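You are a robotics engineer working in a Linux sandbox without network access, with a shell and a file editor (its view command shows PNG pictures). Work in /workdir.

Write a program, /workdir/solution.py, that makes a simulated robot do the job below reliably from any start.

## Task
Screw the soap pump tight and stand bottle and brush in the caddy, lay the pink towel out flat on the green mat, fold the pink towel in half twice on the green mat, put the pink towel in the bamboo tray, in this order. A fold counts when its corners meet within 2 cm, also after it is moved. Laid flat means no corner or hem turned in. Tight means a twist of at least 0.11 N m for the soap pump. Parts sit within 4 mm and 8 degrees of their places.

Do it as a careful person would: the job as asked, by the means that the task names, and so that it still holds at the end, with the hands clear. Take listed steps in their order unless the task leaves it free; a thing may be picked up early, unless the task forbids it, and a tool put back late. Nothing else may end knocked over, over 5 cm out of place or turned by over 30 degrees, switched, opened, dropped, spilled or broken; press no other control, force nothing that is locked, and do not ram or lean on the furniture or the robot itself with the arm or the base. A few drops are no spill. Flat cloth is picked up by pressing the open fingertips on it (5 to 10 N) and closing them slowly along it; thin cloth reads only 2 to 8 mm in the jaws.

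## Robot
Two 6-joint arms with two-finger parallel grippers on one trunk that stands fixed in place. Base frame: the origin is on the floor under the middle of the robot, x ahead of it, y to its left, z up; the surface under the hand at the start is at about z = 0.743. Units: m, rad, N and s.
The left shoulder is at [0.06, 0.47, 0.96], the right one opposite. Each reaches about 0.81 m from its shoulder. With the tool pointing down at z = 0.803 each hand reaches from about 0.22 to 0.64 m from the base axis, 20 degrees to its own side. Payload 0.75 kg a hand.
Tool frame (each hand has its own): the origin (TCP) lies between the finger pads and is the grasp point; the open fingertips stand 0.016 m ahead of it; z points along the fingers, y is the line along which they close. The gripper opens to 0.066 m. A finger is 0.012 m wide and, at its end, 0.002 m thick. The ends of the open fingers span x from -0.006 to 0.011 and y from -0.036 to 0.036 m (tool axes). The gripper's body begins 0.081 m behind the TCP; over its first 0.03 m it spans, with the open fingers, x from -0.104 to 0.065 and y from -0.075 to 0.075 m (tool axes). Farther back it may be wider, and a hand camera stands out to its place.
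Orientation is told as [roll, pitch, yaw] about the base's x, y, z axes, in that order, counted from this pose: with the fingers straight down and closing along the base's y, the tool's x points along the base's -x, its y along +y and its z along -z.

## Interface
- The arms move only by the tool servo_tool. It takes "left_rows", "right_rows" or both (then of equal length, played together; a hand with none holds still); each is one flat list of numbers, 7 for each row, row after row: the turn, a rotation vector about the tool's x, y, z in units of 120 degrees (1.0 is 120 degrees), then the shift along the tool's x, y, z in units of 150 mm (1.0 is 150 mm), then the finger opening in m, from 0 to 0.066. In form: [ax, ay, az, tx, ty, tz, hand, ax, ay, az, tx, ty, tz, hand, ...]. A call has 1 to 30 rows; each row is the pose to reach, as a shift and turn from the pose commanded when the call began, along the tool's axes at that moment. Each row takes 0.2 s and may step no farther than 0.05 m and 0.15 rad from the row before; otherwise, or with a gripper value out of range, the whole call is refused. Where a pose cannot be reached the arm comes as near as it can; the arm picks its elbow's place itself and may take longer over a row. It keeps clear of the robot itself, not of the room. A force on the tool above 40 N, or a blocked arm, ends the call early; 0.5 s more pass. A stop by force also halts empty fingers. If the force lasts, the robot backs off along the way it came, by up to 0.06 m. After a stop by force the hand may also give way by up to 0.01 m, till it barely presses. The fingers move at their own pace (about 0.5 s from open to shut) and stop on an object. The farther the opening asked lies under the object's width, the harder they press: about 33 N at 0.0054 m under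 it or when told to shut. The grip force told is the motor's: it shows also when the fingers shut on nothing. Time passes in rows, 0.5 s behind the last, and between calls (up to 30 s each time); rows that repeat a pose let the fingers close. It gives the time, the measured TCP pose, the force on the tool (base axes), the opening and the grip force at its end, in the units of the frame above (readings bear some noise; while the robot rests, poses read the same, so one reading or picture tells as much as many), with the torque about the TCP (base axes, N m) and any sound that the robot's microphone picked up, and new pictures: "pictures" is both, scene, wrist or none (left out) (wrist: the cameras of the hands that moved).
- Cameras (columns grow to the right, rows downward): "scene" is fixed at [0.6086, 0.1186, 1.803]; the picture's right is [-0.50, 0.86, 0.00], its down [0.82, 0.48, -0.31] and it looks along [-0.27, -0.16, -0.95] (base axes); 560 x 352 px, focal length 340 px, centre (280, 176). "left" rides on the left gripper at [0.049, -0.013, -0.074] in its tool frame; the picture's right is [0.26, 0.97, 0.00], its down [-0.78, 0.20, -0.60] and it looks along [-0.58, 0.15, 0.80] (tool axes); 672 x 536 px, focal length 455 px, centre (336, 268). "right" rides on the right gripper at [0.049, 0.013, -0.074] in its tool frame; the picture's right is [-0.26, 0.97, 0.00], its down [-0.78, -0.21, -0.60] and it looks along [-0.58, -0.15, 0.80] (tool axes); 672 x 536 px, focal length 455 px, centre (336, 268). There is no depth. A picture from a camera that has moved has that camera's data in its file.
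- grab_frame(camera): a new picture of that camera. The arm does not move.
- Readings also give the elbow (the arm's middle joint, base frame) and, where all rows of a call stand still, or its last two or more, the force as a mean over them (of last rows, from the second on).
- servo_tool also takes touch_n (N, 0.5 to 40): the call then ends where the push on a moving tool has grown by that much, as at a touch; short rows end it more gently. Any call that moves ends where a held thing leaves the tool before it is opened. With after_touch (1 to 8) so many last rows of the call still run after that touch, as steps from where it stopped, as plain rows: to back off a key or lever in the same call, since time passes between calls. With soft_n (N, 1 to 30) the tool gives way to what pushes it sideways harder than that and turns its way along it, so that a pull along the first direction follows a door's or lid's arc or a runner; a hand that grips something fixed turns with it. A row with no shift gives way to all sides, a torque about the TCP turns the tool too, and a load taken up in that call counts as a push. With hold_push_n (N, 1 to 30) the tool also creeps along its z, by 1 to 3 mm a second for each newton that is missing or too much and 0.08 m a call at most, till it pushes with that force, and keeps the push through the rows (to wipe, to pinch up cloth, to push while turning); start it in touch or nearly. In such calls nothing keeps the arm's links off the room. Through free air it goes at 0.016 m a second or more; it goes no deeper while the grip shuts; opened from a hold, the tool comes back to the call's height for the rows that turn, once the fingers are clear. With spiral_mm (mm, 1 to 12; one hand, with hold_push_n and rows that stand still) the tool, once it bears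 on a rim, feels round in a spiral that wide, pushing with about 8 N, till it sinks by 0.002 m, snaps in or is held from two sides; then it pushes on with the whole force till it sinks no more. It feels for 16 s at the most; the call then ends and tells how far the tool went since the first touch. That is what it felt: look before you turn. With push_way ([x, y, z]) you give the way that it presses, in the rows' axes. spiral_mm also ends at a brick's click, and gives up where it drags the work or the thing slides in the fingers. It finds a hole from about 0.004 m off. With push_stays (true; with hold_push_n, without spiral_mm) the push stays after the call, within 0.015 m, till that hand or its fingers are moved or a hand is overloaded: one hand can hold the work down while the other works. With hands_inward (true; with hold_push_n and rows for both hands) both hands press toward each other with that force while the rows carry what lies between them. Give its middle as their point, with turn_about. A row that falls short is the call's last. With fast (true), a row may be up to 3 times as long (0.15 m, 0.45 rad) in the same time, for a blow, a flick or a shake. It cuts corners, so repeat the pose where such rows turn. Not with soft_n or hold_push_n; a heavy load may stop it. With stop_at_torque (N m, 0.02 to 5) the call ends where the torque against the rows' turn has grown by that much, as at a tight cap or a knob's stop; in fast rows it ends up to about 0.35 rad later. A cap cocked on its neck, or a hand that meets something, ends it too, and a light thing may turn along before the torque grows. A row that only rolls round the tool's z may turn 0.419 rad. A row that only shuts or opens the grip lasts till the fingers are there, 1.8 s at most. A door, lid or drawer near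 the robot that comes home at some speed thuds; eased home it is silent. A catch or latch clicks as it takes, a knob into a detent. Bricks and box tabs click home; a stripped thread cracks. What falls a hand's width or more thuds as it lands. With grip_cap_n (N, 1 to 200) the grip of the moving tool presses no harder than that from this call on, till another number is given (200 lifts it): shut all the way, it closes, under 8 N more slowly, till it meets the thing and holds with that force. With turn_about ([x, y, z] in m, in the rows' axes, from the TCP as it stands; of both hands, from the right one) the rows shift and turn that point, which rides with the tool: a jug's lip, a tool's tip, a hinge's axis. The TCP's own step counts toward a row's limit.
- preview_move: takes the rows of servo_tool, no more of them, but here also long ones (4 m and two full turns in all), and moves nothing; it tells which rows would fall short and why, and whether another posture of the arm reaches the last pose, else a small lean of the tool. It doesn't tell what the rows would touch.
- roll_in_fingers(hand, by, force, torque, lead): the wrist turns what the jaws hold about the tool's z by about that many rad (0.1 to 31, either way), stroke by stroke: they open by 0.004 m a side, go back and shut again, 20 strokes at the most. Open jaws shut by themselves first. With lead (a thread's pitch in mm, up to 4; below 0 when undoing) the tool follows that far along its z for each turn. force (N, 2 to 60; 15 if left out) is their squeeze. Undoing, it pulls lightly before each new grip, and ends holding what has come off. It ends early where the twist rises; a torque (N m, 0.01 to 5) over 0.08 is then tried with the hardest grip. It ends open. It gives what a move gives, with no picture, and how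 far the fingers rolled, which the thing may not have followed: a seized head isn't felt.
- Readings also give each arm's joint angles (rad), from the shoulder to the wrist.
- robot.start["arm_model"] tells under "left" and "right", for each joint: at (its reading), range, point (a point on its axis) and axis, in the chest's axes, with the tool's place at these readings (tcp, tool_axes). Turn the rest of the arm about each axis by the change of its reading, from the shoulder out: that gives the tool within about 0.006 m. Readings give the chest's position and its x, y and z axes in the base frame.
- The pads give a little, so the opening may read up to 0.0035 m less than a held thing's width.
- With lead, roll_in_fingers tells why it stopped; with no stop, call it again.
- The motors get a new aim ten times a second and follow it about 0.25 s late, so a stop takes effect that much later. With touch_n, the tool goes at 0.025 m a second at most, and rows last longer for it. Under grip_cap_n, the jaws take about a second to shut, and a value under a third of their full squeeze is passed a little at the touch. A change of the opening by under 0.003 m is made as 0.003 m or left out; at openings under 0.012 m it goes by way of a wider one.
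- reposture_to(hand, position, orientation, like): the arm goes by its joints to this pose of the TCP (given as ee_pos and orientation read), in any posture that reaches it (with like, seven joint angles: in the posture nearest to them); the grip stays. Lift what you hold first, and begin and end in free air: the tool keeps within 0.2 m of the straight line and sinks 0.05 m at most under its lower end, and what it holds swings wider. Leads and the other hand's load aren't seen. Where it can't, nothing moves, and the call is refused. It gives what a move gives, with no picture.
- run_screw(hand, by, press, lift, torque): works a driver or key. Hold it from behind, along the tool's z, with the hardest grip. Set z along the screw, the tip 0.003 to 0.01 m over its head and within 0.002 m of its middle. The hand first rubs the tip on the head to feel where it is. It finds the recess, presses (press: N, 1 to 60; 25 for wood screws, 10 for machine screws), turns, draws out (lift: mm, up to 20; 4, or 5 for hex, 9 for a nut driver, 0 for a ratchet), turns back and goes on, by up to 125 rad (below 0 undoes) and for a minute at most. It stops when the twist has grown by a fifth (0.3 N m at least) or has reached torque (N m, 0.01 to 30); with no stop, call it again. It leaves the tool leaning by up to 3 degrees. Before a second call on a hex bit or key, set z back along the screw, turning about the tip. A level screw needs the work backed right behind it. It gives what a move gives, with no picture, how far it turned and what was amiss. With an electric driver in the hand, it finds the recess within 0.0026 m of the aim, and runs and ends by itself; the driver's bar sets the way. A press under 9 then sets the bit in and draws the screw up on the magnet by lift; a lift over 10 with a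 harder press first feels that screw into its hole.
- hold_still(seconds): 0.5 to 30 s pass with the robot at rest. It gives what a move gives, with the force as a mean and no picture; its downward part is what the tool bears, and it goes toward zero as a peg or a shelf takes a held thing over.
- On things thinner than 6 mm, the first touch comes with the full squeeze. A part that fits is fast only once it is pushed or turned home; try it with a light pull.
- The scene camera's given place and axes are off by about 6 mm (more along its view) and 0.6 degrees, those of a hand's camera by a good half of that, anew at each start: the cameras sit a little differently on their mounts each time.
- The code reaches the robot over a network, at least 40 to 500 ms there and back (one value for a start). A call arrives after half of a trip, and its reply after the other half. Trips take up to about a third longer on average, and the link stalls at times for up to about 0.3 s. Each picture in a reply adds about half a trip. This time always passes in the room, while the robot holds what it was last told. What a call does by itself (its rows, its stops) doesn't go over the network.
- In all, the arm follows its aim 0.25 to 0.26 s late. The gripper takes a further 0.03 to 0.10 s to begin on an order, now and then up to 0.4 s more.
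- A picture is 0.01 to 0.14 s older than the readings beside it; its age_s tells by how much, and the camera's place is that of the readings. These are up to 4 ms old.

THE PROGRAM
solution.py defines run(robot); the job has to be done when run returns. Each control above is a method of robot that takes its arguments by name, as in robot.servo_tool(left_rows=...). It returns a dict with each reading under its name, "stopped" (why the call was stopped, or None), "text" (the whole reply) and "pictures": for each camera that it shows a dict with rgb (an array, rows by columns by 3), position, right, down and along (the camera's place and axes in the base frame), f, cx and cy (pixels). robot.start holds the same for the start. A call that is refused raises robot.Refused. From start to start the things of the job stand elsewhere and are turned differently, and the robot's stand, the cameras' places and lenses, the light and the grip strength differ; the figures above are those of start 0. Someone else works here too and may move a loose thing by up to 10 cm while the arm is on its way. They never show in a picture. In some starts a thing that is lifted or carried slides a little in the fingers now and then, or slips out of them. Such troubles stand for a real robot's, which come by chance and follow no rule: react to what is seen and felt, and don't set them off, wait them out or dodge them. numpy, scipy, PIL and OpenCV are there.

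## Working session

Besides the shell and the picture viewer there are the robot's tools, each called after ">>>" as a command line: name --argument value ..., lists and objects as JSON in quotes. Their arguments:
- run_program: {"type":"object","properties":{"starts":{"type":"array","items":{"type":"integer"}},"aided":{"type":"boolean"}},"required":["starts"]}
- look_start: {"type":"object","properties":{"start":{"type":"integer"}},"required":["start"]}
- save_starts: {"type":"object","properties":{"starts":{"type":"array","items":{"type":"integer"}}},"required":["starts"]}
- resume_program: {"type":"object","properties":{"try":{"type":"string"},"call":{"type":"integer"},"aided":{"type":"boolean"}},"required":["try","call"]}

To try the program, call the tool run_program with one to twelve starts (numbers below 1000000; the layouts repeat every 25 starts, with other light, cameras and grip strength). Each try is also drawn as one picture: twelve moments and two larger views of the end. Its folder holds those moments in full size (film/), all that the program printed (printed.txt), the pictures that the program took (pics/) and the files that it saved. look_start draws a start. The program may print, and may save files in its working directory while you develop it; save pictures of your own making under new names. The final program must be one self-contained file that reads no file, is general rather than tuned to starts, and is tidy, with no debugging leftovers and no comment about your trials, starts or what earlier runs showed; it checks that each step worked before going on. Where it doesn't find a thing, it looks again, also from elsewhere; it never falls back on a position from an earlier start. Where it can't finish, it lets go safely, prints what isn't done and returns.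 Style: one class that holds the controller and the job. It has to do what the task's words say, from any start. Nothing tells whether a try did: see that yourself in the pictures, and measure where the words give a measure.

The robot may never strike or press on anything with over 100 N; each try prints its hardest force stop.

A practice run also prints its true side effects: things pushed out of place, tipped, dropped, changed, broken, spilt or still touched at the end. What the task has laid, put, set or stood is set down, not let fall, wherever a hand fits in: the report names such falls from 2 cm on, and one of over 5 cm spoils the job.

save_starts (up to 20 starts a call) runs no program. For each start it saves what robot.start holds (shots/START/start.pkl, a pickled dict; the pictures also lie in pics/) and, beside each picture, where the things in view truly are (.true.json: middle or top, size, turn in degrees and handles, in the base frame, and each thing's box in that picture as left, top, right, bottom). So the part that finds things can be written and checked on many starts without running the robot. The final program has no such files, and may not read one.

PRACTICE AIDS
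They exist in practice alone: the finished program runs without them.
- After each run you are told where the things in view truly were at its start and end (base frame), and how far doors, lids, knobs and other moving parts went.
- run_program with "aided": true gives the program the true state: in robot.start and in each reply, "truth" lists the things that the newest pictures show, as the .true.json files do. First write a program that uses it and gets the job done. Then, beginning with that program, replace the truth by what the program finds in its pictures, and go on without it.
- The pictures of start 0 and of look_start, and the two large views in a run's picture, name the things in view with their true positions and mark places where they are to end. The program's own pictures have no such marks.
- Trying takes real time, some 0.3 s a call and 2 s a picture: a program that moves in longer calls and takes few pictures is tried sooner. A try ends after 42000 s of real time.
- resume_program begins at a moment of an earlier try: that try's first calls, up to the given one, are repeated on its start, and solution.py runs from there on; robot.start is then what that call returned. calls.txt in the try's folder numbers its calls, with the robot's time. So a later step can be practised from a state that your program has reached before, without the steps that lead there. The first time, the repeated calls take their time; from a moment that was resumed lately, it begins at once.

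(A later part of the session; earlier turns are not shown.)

View /workdir/runs/026_start124/film.png

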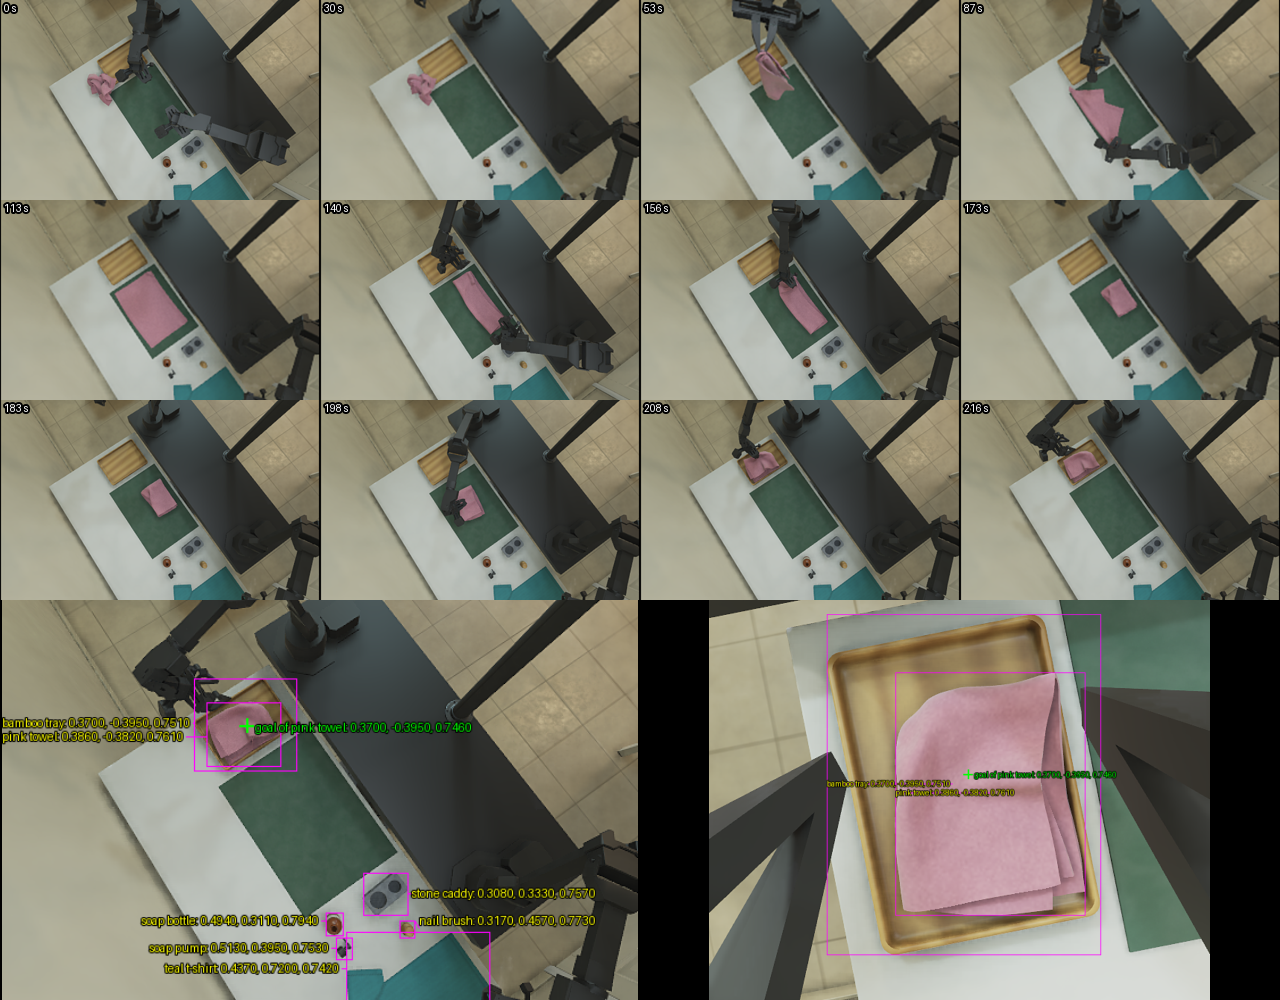

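```bash
cd /workdir/dev; sed -n 30,215p src/p_towel.py
```

```text
        options = sorted(((lean, off, flip) for lean in np.radians(np.arange(-20, 53, 4)) for flip in (0, np.pi)
                          for off in np.linspace(-freedom, freedom, 7 if freedom else 1)),
                         key=lambda option: abs(option[0]) + 0.7 * abs(option[1]) + 0.1 * option[2])
        for margin, roll in ((margin, roll), (margin / 2, roll), (0.003, roll), (0.003, roll / 2), (0.0, 0.0)):
            for lean, off, flip in options:
                yaw = out + wrap(closing + off - np.pi / 2 - out, np.pi)
                axes = turn(roll * level(closing + off + np.pi / 2)) @ tool_axes(yaw + flip, lean, yaw)
                if abs(wrap(yaw + flip - out)) < 2.2 and all(
                        self.has_room(tip + 0.012 * UP + shift * level(closing) - axes @ FINGERTIP, axes, 0.0, None, margin, hand)
                        for shift in (-0.012, 0.012)):
                    return axes
        raise Failure(f"the {hand} hand cannot reach {np.round(tip, 3)}")

    def trace(self, tips, axes=None, step=0.03, **options):
        """Leads the fingertips of one or both hands through lists of points, in step with each other."""
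        legs = {hand: [] for hand in tips}
        for hand, points in tips.items():
            joints = self.arm[hand].goal
            for point, frame in zip(points, axes[hand] if axes else [self.unleaned(hand)] * len(points)):
                frame = self.reaching(hand, point, frame)
                leg = np.array([joints] + self.line(hand, point - frame @ FINGERTIP, frame, step / 3, joints))
                legs[hand].append(leg)
                joints = leg[-1]
        counts = [round(max(max(1, (len(leg) - 1) * max(1 / 3, np.abs(np.diff(leg, axis=0)).max() / 0.28)) for leg in both))
                  for both in zip(*legs.values())]
        return self.follow({hand: [row for leg, count in zip(legs[hand], counts) for row in resampled(leg, count)]
                            for hand in tips}, **options)

    def carry_cloth(self, tips, axes=None, step=0.04):
        stopped = self.trace(tips, axes, step)
        if not all(self.holds_cloth(hand) for hand in tips):
            raise Failure("the towel slipped from the fingers")
        if stopped:
            raise Failure("the towel could not be moved")

    def come_over(self, grips):
        """Brings open hands through free air to above their grips."""
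        paths = {}
        for hand, grip in grips.items():
            top = at_height(grip.middles[0], SAFE_Z)
            frame = self.reaching(hand, top, grip.axes)
            paths[hand] = self.arc(hand, self.solve(hand, top - frame @ FINGERTIP, frame))
        self.follow(paths, dict.fromkeys(grips, OPEN))
        for hand in grips:
            if not self.arm[hand].sure:
                self.resync(hand)

    def rise(self, *hands):
        self.trace({hand: [at_height(self.fingertip(hand), max(SAFE_Z, self.fingertip(hand)[2]))] for hand in hands}, step=0.045)

    def slide_fingers(self, middles, opening, **options):
        """Moves the fingers steadily to an opening while their middle goes through points, one for each row."""
        paths, openings = {}, {}
        for hand, points in middles.items():
            arm, axes = self.arm[hand], self.reaching(hand, points[-1], self.goal(hand)[1])
            paths[hand] = [self.line(hand, point - axes @ FINGERTIP, axes)[-1] for point in [*points, points[-1], points[-1]]]
            openings[hand] = np.r_[np.linspace(arm.opening, opening, len(points) + 1)[1:], opening, opening]
        return self.follow(paths, openings, free=False, **options)

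    def press(self, tips, axes, firm):
        """Lowers the fingertips toward points until they press on something. Returns how much higher they aim then."""
        give = {hand: firm * PRESS * np.clip((norm((tip - self.arm[hand].links.shoulder)[:2]) / 0.52) ** 2, 0.65, 1.2)
                for hand, tip in tips.items()}
        rise = {hand: -give[hand] for hand in tips}
        for _ in range(4):
            stopped = self.trace({hand: [tip + rise[hand] * UP] for hand, tip in tips.items()},
                                 {hand: [frame] for hand, frame in axes.items()}, 0.008, free=False)
            if stopped:
                return {hand: self.fingertip(hand)[2] - tip[2] - give[hand] for hand, tip in tips.items()}
            errors = {hand: self.pose(hand)[0][2] - self.goal(hand)[0][2] - give[hand] for hand in tips}
            self.say("press", mm(list(errors.values())), "rise", mm(list(rise.values())), [mm(self.pose(hand)[0] - self.goal(hand)[0]).tolist() for hand in tips])
            rise = {hand: rise[hand] + errors[hand] for hand in tips}
            if all(errors[hand] > -0.35 * give[hand] for hand in tips):
                break
        return rise

    def shut(self, hands, rows):
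        """Closes the fingers steadily while the arms stand still."""
        tracks = {hand: np.c_[np.tile(self.arm[hand].command, (rows + 3, 1)),
                              np.r_[np.linspace(self.arm[hand].opening, 0, rows + 1), 0, 0]] for hand in hands}
        for hand in hands:
            self.arm[hand].opening = 0.0
        self.play(tracks, grip_cap_n=200)

    def pinch(self, grips):
        """Presses the open fingertips on the cloth, closes them along it, and lifts them a little."""
        axes = {hand: grip.axes for hand, grip in grips.items()}
        span = max(grip.span for grip in grips.values())
        self.trace({hand: grip.middles[0] + np.outer([0.04, 0.015], UP) for hand, grip in grips.items()},
                   {hand: [axes[hand]] * 2 for hand in grips}, openings=dict.fromkeys(grips, span))
        rise = self.press({hand: grip.middles[0] for hand, grip in grips.items()}, axes, max(grip.firm for grip in grips.values()))
        sweeps = any(len(grip.middles) > 2 for grip in grips.values())
        stopped = self.slide_fingers({hand: grip.middles[1:] + rise[hand] * UP for hand, grip in grips.items()},
                                     0.0 if sweeps else span, grip_cap_n=200)
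        if stopped or not sweeps:
            self.shut(grips, 3 if sweeps else 9)
        self.say("drift", [mm(placed(self.pose(h), FINGERTIP) - g.middles[-1]).tolist() for h, g in grips.items()]); self.mark("shut"); [self.look(h) for h in grips if len(grips) == 1]
        self.trace({hand: [self.fingertip(hand) + grip.lift] for hand, grip in grips.items()},
                   {hand: [axes[hand]] for hand in grips}, 0.015, free=False)
        for hand in grips:
            if not self.arm[hand].sure:
                self.resync(hand)
        self.say("width", [float(mm(self.width(hand))) for hand in grips]); self.mark("lifted")
        return all(self.holds_cloth(hand) for hand in grips)

    def top_grip(self, hand, point, closing, freedom, layers):
        """A grip in which both fingers gather the cloth between them."""
        axes = self.pinch_axes(hand, at_height(point, MAT_Z), closing, freedom)
        point = at_height(point, MAT_Z + layers * LAYER + 0.005 * abs(axes[2, 0]))
        return SimpleNamespace(middles=np.array([point, point]), axes=axes, span=0.054, lift=0.03 * UP, firm=1.0)

    def edge_grip(self, hand, edge, outward, span=0.058, roll=0.06, height=0.0055, freedom=0.0, firm=1.0):
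        """A grip in which one finger holds the cloth down to a height while the other sweeps its edge up against it."""
        edge = at_height(edge, MAT_Z)
        axes = self.pinch_axes(hand, edge - 0.035 * outward, heading(outward), freedom, roll)
        across = axes[:, 1] * np.sign(axes[:, 1] @ outward)
        inner = at_height(edge + 0.009 * unit(at_height(across, 0)) - span * across, MAT_Z + 0.005 * abs(axes[2, 0]))
        middles = [inner + opening / 2 * across + max(height, -opening * across[2]) * UP for opening in np.linspace(span, 0, 11)]
        return SimpleNamespace(middles=np.array(middles), axes=axes, span=span, lift=0.03 * (UP - outward), firm=firm)

    def holds_cloth(self, hand):
        return 0.0001 < self.width(hand) < 0.03

    def lay_down(self, ends, way, drop, axes=None):
        """Lifts the held cloth, which hangs down by a drop, and lays it down behind the hands as they go one way to their ends."""
        axes = axes or {hand: self.unleaned(hand) for hand in ends}
        starts = {hand: at_height(end - (drop + 0.055) * way, MAT_Z + drop + 0.02) for hand, end in ends.items()}
        self.carry_cloth({hand: [at_height(self.fingertip(hand), start[2] + 0.03), start + 0.035 * UP, start]
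                          for hand, start in starts.items()}, {hand: [self.unleaned(hand), axes[hand], axes[hand]] for hand in ends})
        self.tw()
        self.carry_cloth({hand: [starts[hand] + 0.07 * way - 0.04 * UP, end - 0.03 * way + 0.02 * UP, end]
                          for hand, end in ends.items()}, {hand: [axes[hand]] * 3 for hand in ends}, 0.025)
        self.tw()

    def release_cloth(self, ways, opening, stroke=0.0):
        """Opens the hands so that the finger on one side moves away and the other follows by a stroke, and lifts them."""
        across = {hand: at_height(self.goal(hand)[1][:, 1], 0) for hand in ways}
        shifts = np.linspace(0, opening / 2 + stroke, 6)[1:, None]
        self.slide_fingers({hand: self.fingertip(hand) + shifts * np.sign(across[hand] @ way) * across[hand]
                            for hand, way in ways.items()}, opening)
        self.rise(*ways)

    def viewpoint(self, hand, target, distance, slant, bearing=None):
        """The tool's pose from which its camera looks at a target, as steeply as the arm allows."""
        camera = self.arm[hand].camera
        bearing = self.outward(hand, target) if bearing is None else bearing
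        for slant in np.arange(slant, 1.7, 0.05):
            ahead, axes = tool_axes(bearing, slant)[:, 2], tool_axes(bearing, slant - 0.62)
            axes = turn(turn_between(axes @ camera.axes[:, 2], ahead)) @ axes
            position = target - distance * ahead - axes @ camera.position
            if self.within_reach(hand, position, axes):
                return position, axes
        raise Failure(f"the {hand} hand cannot look at {np.round(target, 3)}")

    def watch(self, hand, target, distance, slant=0.4, bearing=None):
        self.travel(hand, *self.viewpoint(hand, target, distance, slant, bearing), OPEN)
        return self.look(hand)

    def inspect(self, spots):
        """For each hand, a picture of its spot from straight above."""
        self.follow({hand: self.arc(hand, self.solve(hand, *self.viewpoint(hand, at_height(spot, MAT_Z), 0.3, 0.0, 0.0)))
                     for hand, spot in spots.items()}, dict.fromkeys(spots, OPEN))
        return {hand: self.look(hand) for hand in spots}

    def on_mat(self, x, y, z=0.0):
        return at_height(self.mat, MAT_Z) + about_z(self.mat[2]) @ [x, y, z]

    def survey(self, layers=1):
        """The towel as the scene camera shows it with the arms out of the way."""
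        self.park(*HANDS)
        self.scene = self.look("scene")
        sheet = sheet_of(cloth_map([self.scene], MAT_Z + LAYER * (layers + 1) / 4)[0])
        self.say("sheet", mm(sheet.middle), mm(sheet.size), "area %.3f" % (sheet.area / TOWEL.prod()), np.round([corner_angle(sheet, c) for c in sheet.corners], 2), [has_open_edge(sheet, s) for s in (-1, 1)], lies_flat(sheet)); self.tw()
        return sheet

    # ------------------------------------------------------------ spreading the towel

    def grab_heap(self, sheet):
        """Takes the towel by the tip that sticks out most, or else anywhere. Returns the hand that holds it."""
        middle = sheet.points.mean(0)
        hand = "left" if middle[1] > 0.05 else "right"
        for attempt in range(4):
            cloth = cloth_map([self.watch(hand, middle, 0.42)], MAT_Z + 0.008)[0]
            if attempt == 0:
                points = GRID[cloth]
                far = points[np.argmax(norm(points - points.mean(0)))]
```

```bash
cd /workdir/dev; cat /tmp/k2.py; python3 /tmp/k1.py; python3 /tmp/k2.py; sed -n '/def fold_long/,$p' /tmp/src_025/p_towel.py
```

```text
import sys; sys.path.insert(0,'/tmp')
from g1 import *
for r in sorted(glob.glob('/workdir/runs/%s_*'%sys.argv[1])):
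    M=marks(r); order=None; n=0
    for i,m in enumerate(M):
        if m[0]=='order': order=ast.literal_eval(m[2]); n=0
        if m[0]=='stack':
            seq={}
            for x in M[i:]:
                if x[0] in('before','shut','lifted','hanging','over','opened','moved','press','corner') and x[0] not in seq: seq[x[0]]=x
                if x[0] in('moved','RETRY'): break
            n+=1
            if 'moved' not in seq or n>1: continue
            g=lambda k:seq[k][2][order]; tip=lambda k:seq[k][3]['right']
            c=np.array(seq['corner'][2].split('[')[1].split(']')[0].split(),float); aim=np.array(seq['corner'][2].split('[')[2].split(']')[0].split(),float)
            print(r[-3:],m[2],'press',seq['press'][2],'corner-true outer',f(c[:2]-g('before')[:,:2].min(0)),'tip-aim',f(tip('shut')-aim),'w',seq['shut'][4]['right'])
            print('     '+' '.join(k[:3]+f((g(k)-g(k)[0])[1:]) for k in('before','shut','over','opened','moved')))
    def fold_long(self, sheet):
        """Carries the far corners over onto the near ones. Returns the near edge's corners."""
        first = self.lift_edge({hand: sheet.corners[1, SIDE[hand]] for hand in HANDS}, 1)
        along, middle = unit(sheet.corners[-1, 1] - sheet.corners[-1, -1]), (sheet.corners[-1, 1] + sheet.corners[-1, -1]) / 2
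        across, paths = np.cross(along, UP), {}
        for hand in HANDS:
            start = self.fingertip(hand)
            end = middle + (SIDE[hand] * (0.214 - INSET) - 0.006) * along + (0.053 if self.laid_by > 0 else 0.043) * across
            paths[hand] = [at_height(start + share * (end - start), MAT_Z + height)
                           for share, height in ((0.3, 0.085), (0.55, 0.095), (0.8, 0.06), (0.95, 0.028), (1, 0.018))]
        swing = about_z(heading(along) - heading(first))
        self.carry_cloth(paths, {hand: [swing @ self.unleaned(hand)] * 5 for hand in HANDS}, 0.02)
        self.mark("rough")
        self.release_cloth(dict.fromkeys(HANDS, -across), 0.05)
        found = self.measure_fold({hand: middle + SIDE[hand] * TOWEL[1] / 2 * along + 0.005 * across for hand in HANDS},
                                  {hand: np.array([-across, SIDE[hand] * along]) for hand in HANDS}, 2)
        return {hand: corner for hand, (corner, _) in found.items()}

    def fold_across(self, corners):
        """Carries the left end of the doubled towel over onto its right end."""
        along = unit(corners["left"] - corners["right"])
        across = np.cross(along, UP)
        inset, roll, height, stroke, low = self.option("fold2", (0.055, 0.17, 0.0115, 0.027, 0.028))
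        grips = {"left": self.edge_grip("left", corners["left"] + inset * across - 0.002 * along, along, 0.058, roll, height)}
        self.park("right")
        self.come_over(grips)
        if not self.pinch(grips):
            raise Failure("the towel could not be picked up")
        axes = self.unleaned("left")
        apex = np.array([self.fingertip("left")[0], 0.235, MAT_Z + 0.22])
        self.carry_cloth({"left": [at_height(self.fingertip("left"), MAT_Z + 0.14), apex, apex - 0.06 * along - 0.02 * UP]},
                         {"left": [axes] * 3}, 0.025)
        base = sheet_of(cloth_map([self.look("scene")], MAT_Z + LAYER)[0] & (GRID[..., 1] < 0.06))
        ways, axes = -base.axes.T[[1, 0]], about_z(heading(base.axes[:, 1]) - heading(along)) @ axes
        corner = base.corners[-1, -1] + 0.003 * ways.sum(0)
        self.say("base", mm(corner), mm(base.size)); self.mark("apex")
        end = at_height(corner - np.array([0.046, inset + 0.003]) @ ways, MAT_Z + low)
        self.carry_cloth({"left": [end - 0.03 * ways[0] + 0.025 * UP, end, end]}, {"left": [axes] * 3}, 0.02)
        self.follow({"left": [self.arm["left"].goal]})
        self.mark("rough")
        self.release_cloth({"left": ways[0]}, self.width("left") + 0.03, stroke)
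        self.park("left")
        return self.measure_fold({"right": corner}, {"right": ways}, 4)["right"][0]

    def move_stack(self, sheet, middle, way):
        """Takes the folded towel by its four corners, and lays it round a point with its open end facing one way."""
        ways, corner = -sheet.axes.T[[1, 0]], sheet.corners[-1, -1]
        corner = self.measure_fold({"right": corner}, {"right": ways}, 4)["right"][0]
        kind, depth, firm, lean = self.how
        if kind == "squeeze":
            point = at_height(corner - depth * unit(ways.sum(0)), MAT_Z)
            axes = self.pinch_axes("right", point, heading(ways[0] - ways[1]), margin=0.008)
            grip = SimpleNamespace(middles=np.array([point, point]), axes=axes, span=OPEN, lift=0.025 * (UP - 0.3 * unit(ways.sum(0))), firm=firm)
        else:
            grip = self.edge_grip("right", corner - np.array([0.003, depth]) @ ways, ways[0], OPEN, lean, 0.016, firm=firm)
        self.say("corner", mm(corner), mm(grip.middles[-1])); self.mark("before")
        self.come_over({"right": grip})
        if not self.pinch({"right": grip}):
            raise Failure("the towel could not be picked up")
        self.look("right")
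        here, swing = at_height(grip.middles[-1], MAT_Z), about_z(heading(way) - heading(ways[0]))
        pull, drop = unit(here - sheet.middle), 0.135 + norm(here - sheet.middle)
        pitch = turn(0.45 * (kind == "squeeze") * np.cross(pull, UP)) @ grip.axes
        backs = (0.04, 0.06) if kind == "squeeze" else (0.12, 0.18)
        self.carry_cloth({"right": [here - back * pull + rise * UP for back, rise in zip(backs, (0.14, drop + 0.04))]},
                         {"right": [pitch] * 2}, 0.025)
        self.mark("hanging"); self.look("right")
        end, pull = middle + swing @ (grip.middles[-1] - sheet.middle), swing @ pull
        self.carry_cloth({"right": [at_height(end, middle[2]) - back * pull + up * UP for back, up in
                                    ((drop, drop + 0.04), (drop - 0.005, drop - 0.005), (0.1, 0.105), (0.03, 0.035))] + [end + 0.006 * UP]},
                         {"right": [swing @ pitch] * 3 + [swing @ grip.axes] * 2}, 0.025)
        self.mark("over")
        if kind == "squeeze":
            self.slide_fingers({"right": [end + 0.004 * UP] * 5}, 0.058)
        else:
            self.release_cloth({"right": way}, self.width("right") + 0.03, 0.025)
        self.mark("opened"); self.look("right")
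        self.rise("right")

    def stow(self, sheet):
        if not (self.notice(self.look("scene"), TRAY)
                or self.notice(self.watch("right", self.on_mat(0, -0.39), 0.45, 0.1, 0.0), TRAY)):
            raise Failure("the tray was not found")
        floor, frame = self.things[TRAY.name]
        way = frame[:, 0] * np.sign(frame[0, 0])
        self.move_stack(sheet, floor + 0.006 * UP - 0.006 * way, way)Traceback (most recent call last):
  File "/tmp/k1.py", line 4, in <module>
    for r in sorted(glob.glob('/workdir/runs/%s_*'%sys.argv[1])):
                                                   ~~~~~~~~^^^
IndexError: list index out of range
Traceback (most recent call last):
  File "/tmp/k2.py", line 3, in <module>
    for r in sorted(glob.glob('/workdir/runs/%s_*'%sys.argv[1])):
                                                   ~~~~~~~~^^^
IndexError: list index out of range
```

```bash
cd /workdir/dev; cat src/c_cloth.py; cat exp/tw10.py; cat devbase.py
```

```text
# ---------------------------------------------------------------- the towel in pictures

def finger_mask(view):
    """The part of a hand camera's picture that its own fingers hide."""
    mask = np.zeros(view.rgb.shape[:2], np.uint8)
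    if view.name != "scene":
        for edges in finger_edges(view.opening).reshape(2, 3, 2, 3):
            ends = project(view.mount, edges)
            far = ends[:, 0] + 2000 * unit(ends[:, 1] - ends[:, 0])
            cv2.fillConvexPoly(mask, cv2.convexHull(np.int32([ends[0, 0], ends[2, 0], far[0], far[2]])), 1)
    return cv2.dilate(mask, np.ones((13, 13), np.uint8)) > 0


def pink_mask(view):
    bright, red, blue = colours(view.rgb, view.white)
    pink = (red > 0.12) & (red + blue > 0.14) & (blue > -0.12) & (bright * np.expm1(red) > 0.05)
    return (opened(pink, 3) > 0) & ~finger_mask(view)


def cloth_map(views, z):
    """Two maps of the table: where the towel is, and where it surely is not. Later views overrule earlier ones."""
    cloth, bare = np.zeros((2,) + GRID.shape[:2], bool)
    for view in views:
        pixels = project(view, GRID + z * UP)
        pink = pink_mask(view)
        bright = colours(view.rgb, view.white)[0]
        clear = ((green_mask(view.rgb) > 0) | (bright > 0.5)) & ~finger_mask(view)
        known = cv2.morphologyEx((clear | pink).astype(np.uint8), cv2.MORPH_CLOSE, np.ones((7, 7), np.uint8))
        known = within(pink, pixels) & (sample(known.astype(np.float32), pixels) > 0.99)
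        pink = sample(pink.astype(np.float32), pixels) > 0.5
        cloth, bare = np.where(known, pink, cloth), np.where(known, ~pink, bare)
    parts = blobs(cloth, 150)
    if not parts:
        raise Failure("the towel is not in view")
    return binary_fill_holes(parts[0]), bare


def cloth_tip(cloth, direction, near=None):
    """The point of the cloth that lies farthest in a direction, and the way from it into the cloth."""
    points = GRID[cloth]
    if near is not None:
        points = points[norm(points[:, :2] - near[:2]) < 0.06]
    if len(points) < 50:
        raise Failure("the towel's corner is not in view")
    for _ in range(2):
        tip = points[np.argsort(points @ direction)[-3:]].mean(0)
        direction = unit(tip - points[norm(points - tip) < 0.035].mean(0))
        points = points[norm(points - tip) < 0.05]
    return tip, -direction


def edge_strength(view, start, direction, z):
    """How clearly an edge runs across the cloth from a point, about in a direction."""
    image = np.log(cv2.GaussianBlur(view.rgb.sum(2, dtype=np.float32), (0, 0), 0.6) + 10)
    inside = cv2.erode(pink_mask(view).astype(np.uint8), np.ones((5, 5), np.uint8)).astype(np.float32)
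    best = 0.0
    for angle in heading(direction) + np.radians(np.arange(-14, 15, 2)):
        pixels = project(view, at_height(start, z) + np.arange(0.015, 0.06, 0.002)[:, None, None] * level(angle)
                         + np.arange(-0.006, 0.0061, 0.002)[:, None] * level(angle + np.pi / 2))
        weight = sample(inside, pixels).min(1)
        best = max(best, np.ptp(np.diff(sample(image, pixels), axis=1).T @ weight / (weight.sum() + 3)))
    return best


def top_flap(view, middle):
    """Of a towel laid down by two opposite corners: the side on which the upper flap's tip lies, and that tip.

    The upper flap's edge runs on across the lower one from the notch between the two tips."""
    cloth = cloth_map([view], MAT_Z + LAYER)[0]
    tips = {hand: cloth_tip(cloth & (SIDE[hand] * (GRID[..., 1] - middle) > 0), level(np.pi - 0.35 * SIDE[hand]))[0]
            for hand in HANDS}
    rim = GRID[tuple(np.int32(outline(cloth)).T[::-1])]
    span = tips["left"] - tips["right"]
    share, depth = (rim - tips["right"]) @ span / (span @ span), (rim - tips["right"]) @ np.cross(unit(span), UP)
    notch = rim[np.argmax(np.where((share > 0.2) & (share < 0.8) & (depth < 0.11), depth, -1))]
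    hand = max(HANDS, key=lambda hand: edge_strength(view, notch, notch - tips[hand], MAT_Z + LAYER))
    return hand, tips[hand]


def sheet_of(cloth):
    """The smallest rectangle round the cloth: its pose and size, and the cloth's own corners in it."""
    points = GRID[cloth] + MAT_Z * UP
    axes = about_z(wrap(np.radians(cv2.minAreaRect(np.float32(points[:, :2]))[2]), np.pi / 2))
    local = points @ axes
    low, high = np.percentile(local, [0.5, 99.5], axis=0)
    corners = {(i, k): points[np.argsort(local @ [i, k, 0])[-3:]].mean(0) for i in (-1, 1) for k in (-1, 1)}
    return SimpleNamespace(middle=axes @ (low + high) / 2, axes=axes, size=(high - low)[:2] / 0.99 + CELL,
                           corners=corners, points=points, area=len(points) * CELL ** 2)


def corner_angle(sheet, corner):
    """The angle between the cloth's two edges at a corner."""
    distance = norm(sheet.points - sheet.corners[corner])
    return np.sum((distance > 0.04) & (distance < 0.08)) * CELL ** 2 / ((0.08 ** 2 - 0.04 ** 2) / 2)


def has_open_edge(sheet, side):
    """Whether a whole long edge with two free corners lies on the near (-1) or far (1) side."""
    length = norm(sheet.corners[side, 1] - sheet.corners[side, -1])
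    return abs(length - TOWEL[1] + 0.015) < 0.035 and all(1.25 < corner_angle(sheet, (side, k)) < 2.0 for k in (-1, 1))


def lies_flat(sheet):
    """Whether the cloth shows the towel's full size, with four sharp corners."""
    gaps = [norm(corner - sheet.middle - sheet.axes @ [i * TOWEL[0] / 2, k * TOWEL[1] / 2, 0])
            for (i, k), corner in sheet.corners.items()]
    return sheet.area > 0.975 * TOWEL.prod() and max(gaps) < 0.016


def stack_corner(view, guess, ways):
    """Near a guess, between hems that face two ways: the corner of the top layer, and that of all layers together.

    Seen from the top layer outward, its hem is the first place where the picture darkens sharply."""
    steps = np.arange(-0.08, 0.06, 0.0005)
    pixels = project(view, guess + steps[:, None, None] * ways[0] + steps[:, None] * ways[1])
    shade = np.log(sample(view.rgb.sum(2, dtype=np.float32), pixels) + 10)
    bare = sample(pink_mask(view).astype(np.float32), pixels) < 0.5
    if bare[40:70, 40:70].mean() > 0.3 or bare[-30:, -30:].mean() < 0.7:
        raise Failure("the towel's corner is not where it should be")
    hems = []
    for shade, bare in ((shade.T, bare.T), (shade, bare)):
        fall = np.maximum(-gaussian_filter(shade, (3, 1.3), order=(0, 1)), 0)
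        sharp = fall - (np.roll(fall, 5, 1) + np.roll(fall, -5, 1)) / 2 > 0.016
        last = np.argmax(bare & (steps > -0.05), 1)
        hems.append(steps[[np.minimum(np.argmax((sharp | bare) & (steps > -0.05), 1) + 2, last), last]])
    corners = np.full((2, 2), -0.025)
    for k in (0, 1) * 3:
        along = steps - corners[0, 1 - k]
        for layer, band in enumerate((np.abs(along + 0.015) < 0.01, np.abs(along + 0.024) < 0.012)):
            places, reach = hems[k][layer, band], along[band]
            half = len(places) // 2
            slant = np.median((places[-half:] - places[:half]) / (reach[-half:] - reach[:half]))
            corners[layer, k] = np.clip(np.median(places - np.clip(slant, -0.2, 0.2) * reach), -0.04, 0.055)
    return guess + corners[0] @ ways, guess + corners.max(0) @ ways


def towing_path(start, first, end, last):
    """Points that a hand passes to draw cloth from facing one way to facing another, and the way it faces at each.

    Cloth that slides behind a hand always moves toward it, as a cart does behind its shaft."""
    shaft, radius = 0.13, 0.08
    ahead, behind = np.linalg.solve(np.c_[first, last][:2], (end - shaft * last - start + shaft * first)[:2])
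    bend = start + (ahead - shaft) * first
    knots = np.array([start - shaft * first, bend - min(radius, ahead) * first, bend + min(radius, behind) * last, end - shaft * last])
    shares = np.linspace(0, 1, 9)[:, None]
    curve = (1 - shares) ** 2 * knots[1] + 2 * shares * (1 - shares) * bend + shares ** 2 * knots[2]
    ways = unit((1 - shares) * (bend - knots[1]) + shares * (knots[2] - bend))
    ways = np.vstack([first, ways, last, last])
    return np.vstack([knots[0], curve, knots[3] - 0.03 * last, knots[3]]) + shaft * ways, ways


def lowest_ray(view):
    """The line of sight to the lowest point of the hanging towel."""
    parts = blobs(pink_mask(view), 500)
    if not parts:
        raise Failure("the towel slipped from the fingers")
    ray = unit(rays(view, outline(parts[0])))
    return view.position, unit(ray[np.argsort(ray[:, 2])[:8]].mean(0))


def hanging_middle(view, tip, way, height):
    """The hanging towel's tip, shifted across a way of approach toward the middle of the cloth within a height over it."""
    ray = rays(view, np.argwhere(pink_mask(view))[::7, ::-1])
    offsets = view.position + ray * ((tip - view.position) @ way / (ray @ way))[:, None] - tip
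    across = np.cross(way, UP)
    aside = np.r_[0, offsets[(offsets[:, 2] < height) & (norm(offsets) < 0.07)] @ across]
    return tip + np.clip(aside.mean(), -0.016, 0.016) * across


def meeting_point(lines, weights):
    """The point nearest to several lines, each given as (origin, direction)."""
    across = [weight * (np.eye(3) - np.outer(way, way)) for (_, way), weight in zip(lines, weights)]
    return np.linalg.solve(sum(across), sum(matrix @ origin for matrix, (origin, _) in zip(across, lines)))
def true_corners(j): return np.array(j.truths['pink towel']['own_corners'])
def report(j,name):
    C=true_corners(j)[j.order]; D=norm(C[:,None,:2]-C[:,:2]); j.say(name,mm(D.max()),np.int32(mm(C-C[0])).tolist()); return D.max()
def stack_option(j,k):
    j.how=[('squeeze',.026,.5,0),('squeeze',.034,.5,0),('edge',.028,.6,.4),('squeeze',.03,.5,0)][(j.variant+k+j.cycle)%4]; j.say('stack',j.how)
def side_look(j,sheet):
    j.say('side'); j.watch('right',sheet.corners[-1,-1]+.012*UP,.24,1.05,1.35)
def towel(j):
    global lies_flat
    real=lies_flat; t=[0]
    lies_flat=lambda s: real(s) or (j.reading['time_s']>t[0]+260 and s.area>.96*TOWEL.prod())
    for attempt in range(9):
        try:
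            t[0]=j.reading['time_s']
            sheet=j.spread_towel(); j.say('FLAT',j.truths['pink towel']['lies_open'],j.laid_by); j.state('flat%d'%j.cycle)
            C=true_corners(j); j.order=[int(np.argmax(C[:,:2]@w)) for w in ([-1,-1],[1,-1],[1,1],[-1,1])]; j.say('order',j.order); j.mark('flat')
            corners=j.fold_long(sheet); j.state('fold1_%d'%j.cycle)
            C=true_corners(j)[j.order]; j.say('FOLD1',np.int32(mm([C[2]-C[3],C[1]-C[0]])).tolist())
            j.fold_across(corners); sheet=j.survey(4); e=report(j,'FOLD2'); j.state('fold2_%d'%j.cycle)
            for k in range(3):
                if e>.045: raise Failure('spoilt')
                if k<2: side_look(j,sheet)
                stack_option(j,k); j.move_stack(sheet,np.array([.35,.04,MAT_Z]),level(-np.pi/2)); sheet=j.survey(4); e=report(j,'MOVED'); j.mark('moved')
            stack_option(j,3); j.stow(sheet); j.survey(4); report(j,'TRAY'); j.mark('moved')
            j.watch('right',j.things['tray'][0],.34,0.,0.); j.cycle+=1
            if time.time()-j.t0>j.cap-1200: return
        except Failure as e:
            j.say('RETRY',e); j.tw(); j.cycle+=1
            j.drop_towel()
def run(robot):
    j=Dev(robot); j.cap=5000; j.quick()
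    try:
        scene=j.look('scene')
        for s in (BOTTLE,BRUSH,CADDY): j.notice(scene,s)
        towel(j)
    except Failure as e: j.say('FAIL',e)
    except TimeUp: j.say('TIMEUP')
    j.done()
# ======================= development only =======================
import pickle, time, os, sys
np.set_printoptions(precision=4,suppress=True,linewidth=170)
def mm(v): return np.round(np.asarray(v)*1000,1)
OPTIONS={}
class TimeUp(BaseException): pass
class Dev(Job):
    cap=4500; cycle=0
    def __init__(self,robot):
        self.resumed=robot.start['time_s']>0.5
        self.t0=time.time(); self.lags=[]; self.views=[]; self.verbose=False
        if self.resumed:
            s0=pickle.load(open('/workdir/shots/0/start.pkl','rb')); real=robot.start
            robot.start={**s0,**real,'pictures':s0['pictures'],'arm_model':s0['arm_model']}
        super().__init__(robot)
        try: self.variant=int(os.getcwd().split('start')[-1])
        except Exception: self.variant=0
        self.key='%.4f_%.4f_%.1f'%(robot.start['left_ee_pos'][0],robot.start['right_ee_pos'][1],robot.start['pictures'].get('scene',{}).get('f',0))
        self.truths={t['name']:t for t in robot.start.get('truth',[])}
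    def say(self,*a):
        with open('log.txt','a') as f: print('[%5.1f]'%self.reading['time_s'],*a,file=f)
        if a and str(a[0]).isupper() and a[0]!='TOWEL': print('[%5.1f r%4.0f]'%(self.reading['time_s'],time.time()-self.t0),*a,flush=True)
    def truth(self,name,cam='scene'):
        if cam: self.look(cam)
        return self.truths.get(name)
    def look(self,name):
        v=super().look(name)
        for t in self.reading.get('truth',[]): self.truths[t['name']]=t
        d={k:w for k,w in vars(v).items() if k!='rgb'}; d['t']=self.reading['time_s']; d['truth']=self.reading.get('truth'); d['n']=len(self.views)
        d['pose']={h:self.pose(h) for h in HANDS}; d['white']=self.white.get(name); d['mat']=self.mat; d['width']={h:self.width(h) for h in HANDS}
        os.makedirs('v',exist_ok=True); cv2.imwrite('v/%03d_%s.png'%(d['n'],name),v.rgb[...,::-1]); self.views.append(d); v.n=d['n']
        pickle.dump(self.views,open('views.pkl','wb')); return v
    def follow(self,paths,openings=None,free=True,**o):
        if time.time()-self.t0>self.cap: raise TimeUp()
        before={h:self.read_joints(h) for h in paths}
        s=super().follow(paths,openings,free,**o)
        for h in paths:
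            a=self.arm[h]
            if not s and not o and free: self.lags.append((h,before[h],self.read_joints(h),a.command.copy(),a.way.copy(),np.array(paths[h][-2] if len(paths[h])>1 else before[h])-paths[h][-1]))
            if self.verbose or s: self.say(h,len(paths[h]),'at',mm(self.pose(h)[0]),'err',mm(self.pose(h)[0]-forward(a.links,paths[h][-1])[0]),'F',self.reading[h+'_contact_force'],'w',mm(self.width(h)),(s or '')[:200])
        return s
    def state(self,name):
        pickle.dump({k:v for k,v in vars(self).items() if k not in('variant','robot','reading','t0','views','lags','resumed')},open(name+'.pkl','wb')); self.say('state',name,'time',self.reading['time_s'])
    def restore(self,path): vars(self).update(pickle.load(open('/workdir/runs/'+path+'.pkl','rb')))
    def adopt(self,path,sync=HANDS):
        self.restore(path)
        for h in HANDS:
            a=self.arm[h]; q=self.read_joints(h); a.goal=self.joints(h); a.command=q-sag_and_friction(a.links,q)[0]; a.way=np.zeros(6); a.bias*=0
            a.opening=self.width(h) if self.width(h)>.02 else 0.
            if h in sync: self.resync(h)
    def quick(self):
        f='/workdir/dev/cal/'+self.key+'.pkl'
        if os.path.exists(f):
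            c=pickle.load(open(f,'rb')); self.mat,self.scene_error,self.white=c[:3]
            for h in HANDS:
                self.resync(h); self.arm[h].offset,self.arm[h].camera=c[3][h]; self.arm[h].goal=self.arm[h].goal+self.arm[h].offset
            self.follow({h:self.line(h,at_height(self.goal(h)[0],1.05)) for h in HANDS}); self.park(*HANDS)
        else:
            self.calibrate()
            pickle.dump((self.mat,self.scene_error,self.white,{h:(self.arm[h].offset,self.arm[h].camera) for h in HANDS}),open('cal_'+self.key+'.pkl','wb'))
        self.say('mat',self.mat)
    def tw(self):
        t=self.truth('pink towel')
        if t: self.say('TOWEL',np.int32(mm(t['own_corners'])).tolist(),t['lies_open'],t['top_z'],'tips',[np.int32(mm(self.pose(h)[0]+self.pose(h)[1]@FINGERTIP)).tolist() for h in HANDS],[float(mm(self.width(h))) for h in HANDS])
        return t
    def mark(self,name):
        t=self.truth('pink towel')
        if t: self.say('@'+name,[np.round(mm(t['own_corners']),1).tolist(),{h:mm(self.pose(h)[0]+self.pose(h)[1]@FINGERTIP).tolist() for h in HANDS},{h:float(mm(self.width(h))) for h in HANDS}])
    def true_pose(self,shape):
        t=self.truths.get({'brush':'nail brush','caddy':'stone caddy',FILLED.name:'stone caddy','tray':'bamboo tray',DISPENSER.name:'soap bottle'}.get(shape.name,shape.name))
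        return t
    def seen(self,shape,pose,quality=None,before=None):
        t=self.true_pose(shape)
        if pose is None: self.say('  see',shape.name,'NONE'); return
        c=placed(pose,np.array({'soap pump':[.0055,0,.0215],'caddy':[0,0,.017],FILLED.name:[0,0,.017],'brush':[0,0,.033],'tray':[0,0,.011]}.get(shape.name,[0,0,.054])))
        self.say('  see',shape.name,mm(pose[0]).tolist(),'tilt %.0f'%np.degrees(np.arccos(np.clip(pose[1][2,2],-1,1))),'err',t and mm(c-t['centre']).tolist(),'' if quality is None else 'q %.2f'%quality,'' if before is None else 'moved %s'%mm(pose[0]-before[0]).tolist())
    def truth_line(self,*shapes):
        if not self.truths: return
        self.look('left'); self.say('  true',*[(s.name[-5:],np.int32(mm(t['centre'])).tolist(),t['yaw'],t['tilt']) for s in shapes for t in [self.true_pose(s)] if t],'F',self.reading['left_contact_force'],'T',self.reading['left_ft_torque'])
    def option(self,name,*values):
        v=values[OPTIONS.get(name,lambda n,c:0)(self.variant,self.cycle)%len(values)]; self.say('option',name,v); return v
    def pushing(self): return self.variant%3!=2
    def tail(self):
        return ' | '.join(l for l in self.reading['text'].split('\n') if not l.startswith(('left_','right_','chest','time_s','truth')))[:500]
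    def done(self): pickle.dump(self.lags,open('lags.pkl','wb'))
```

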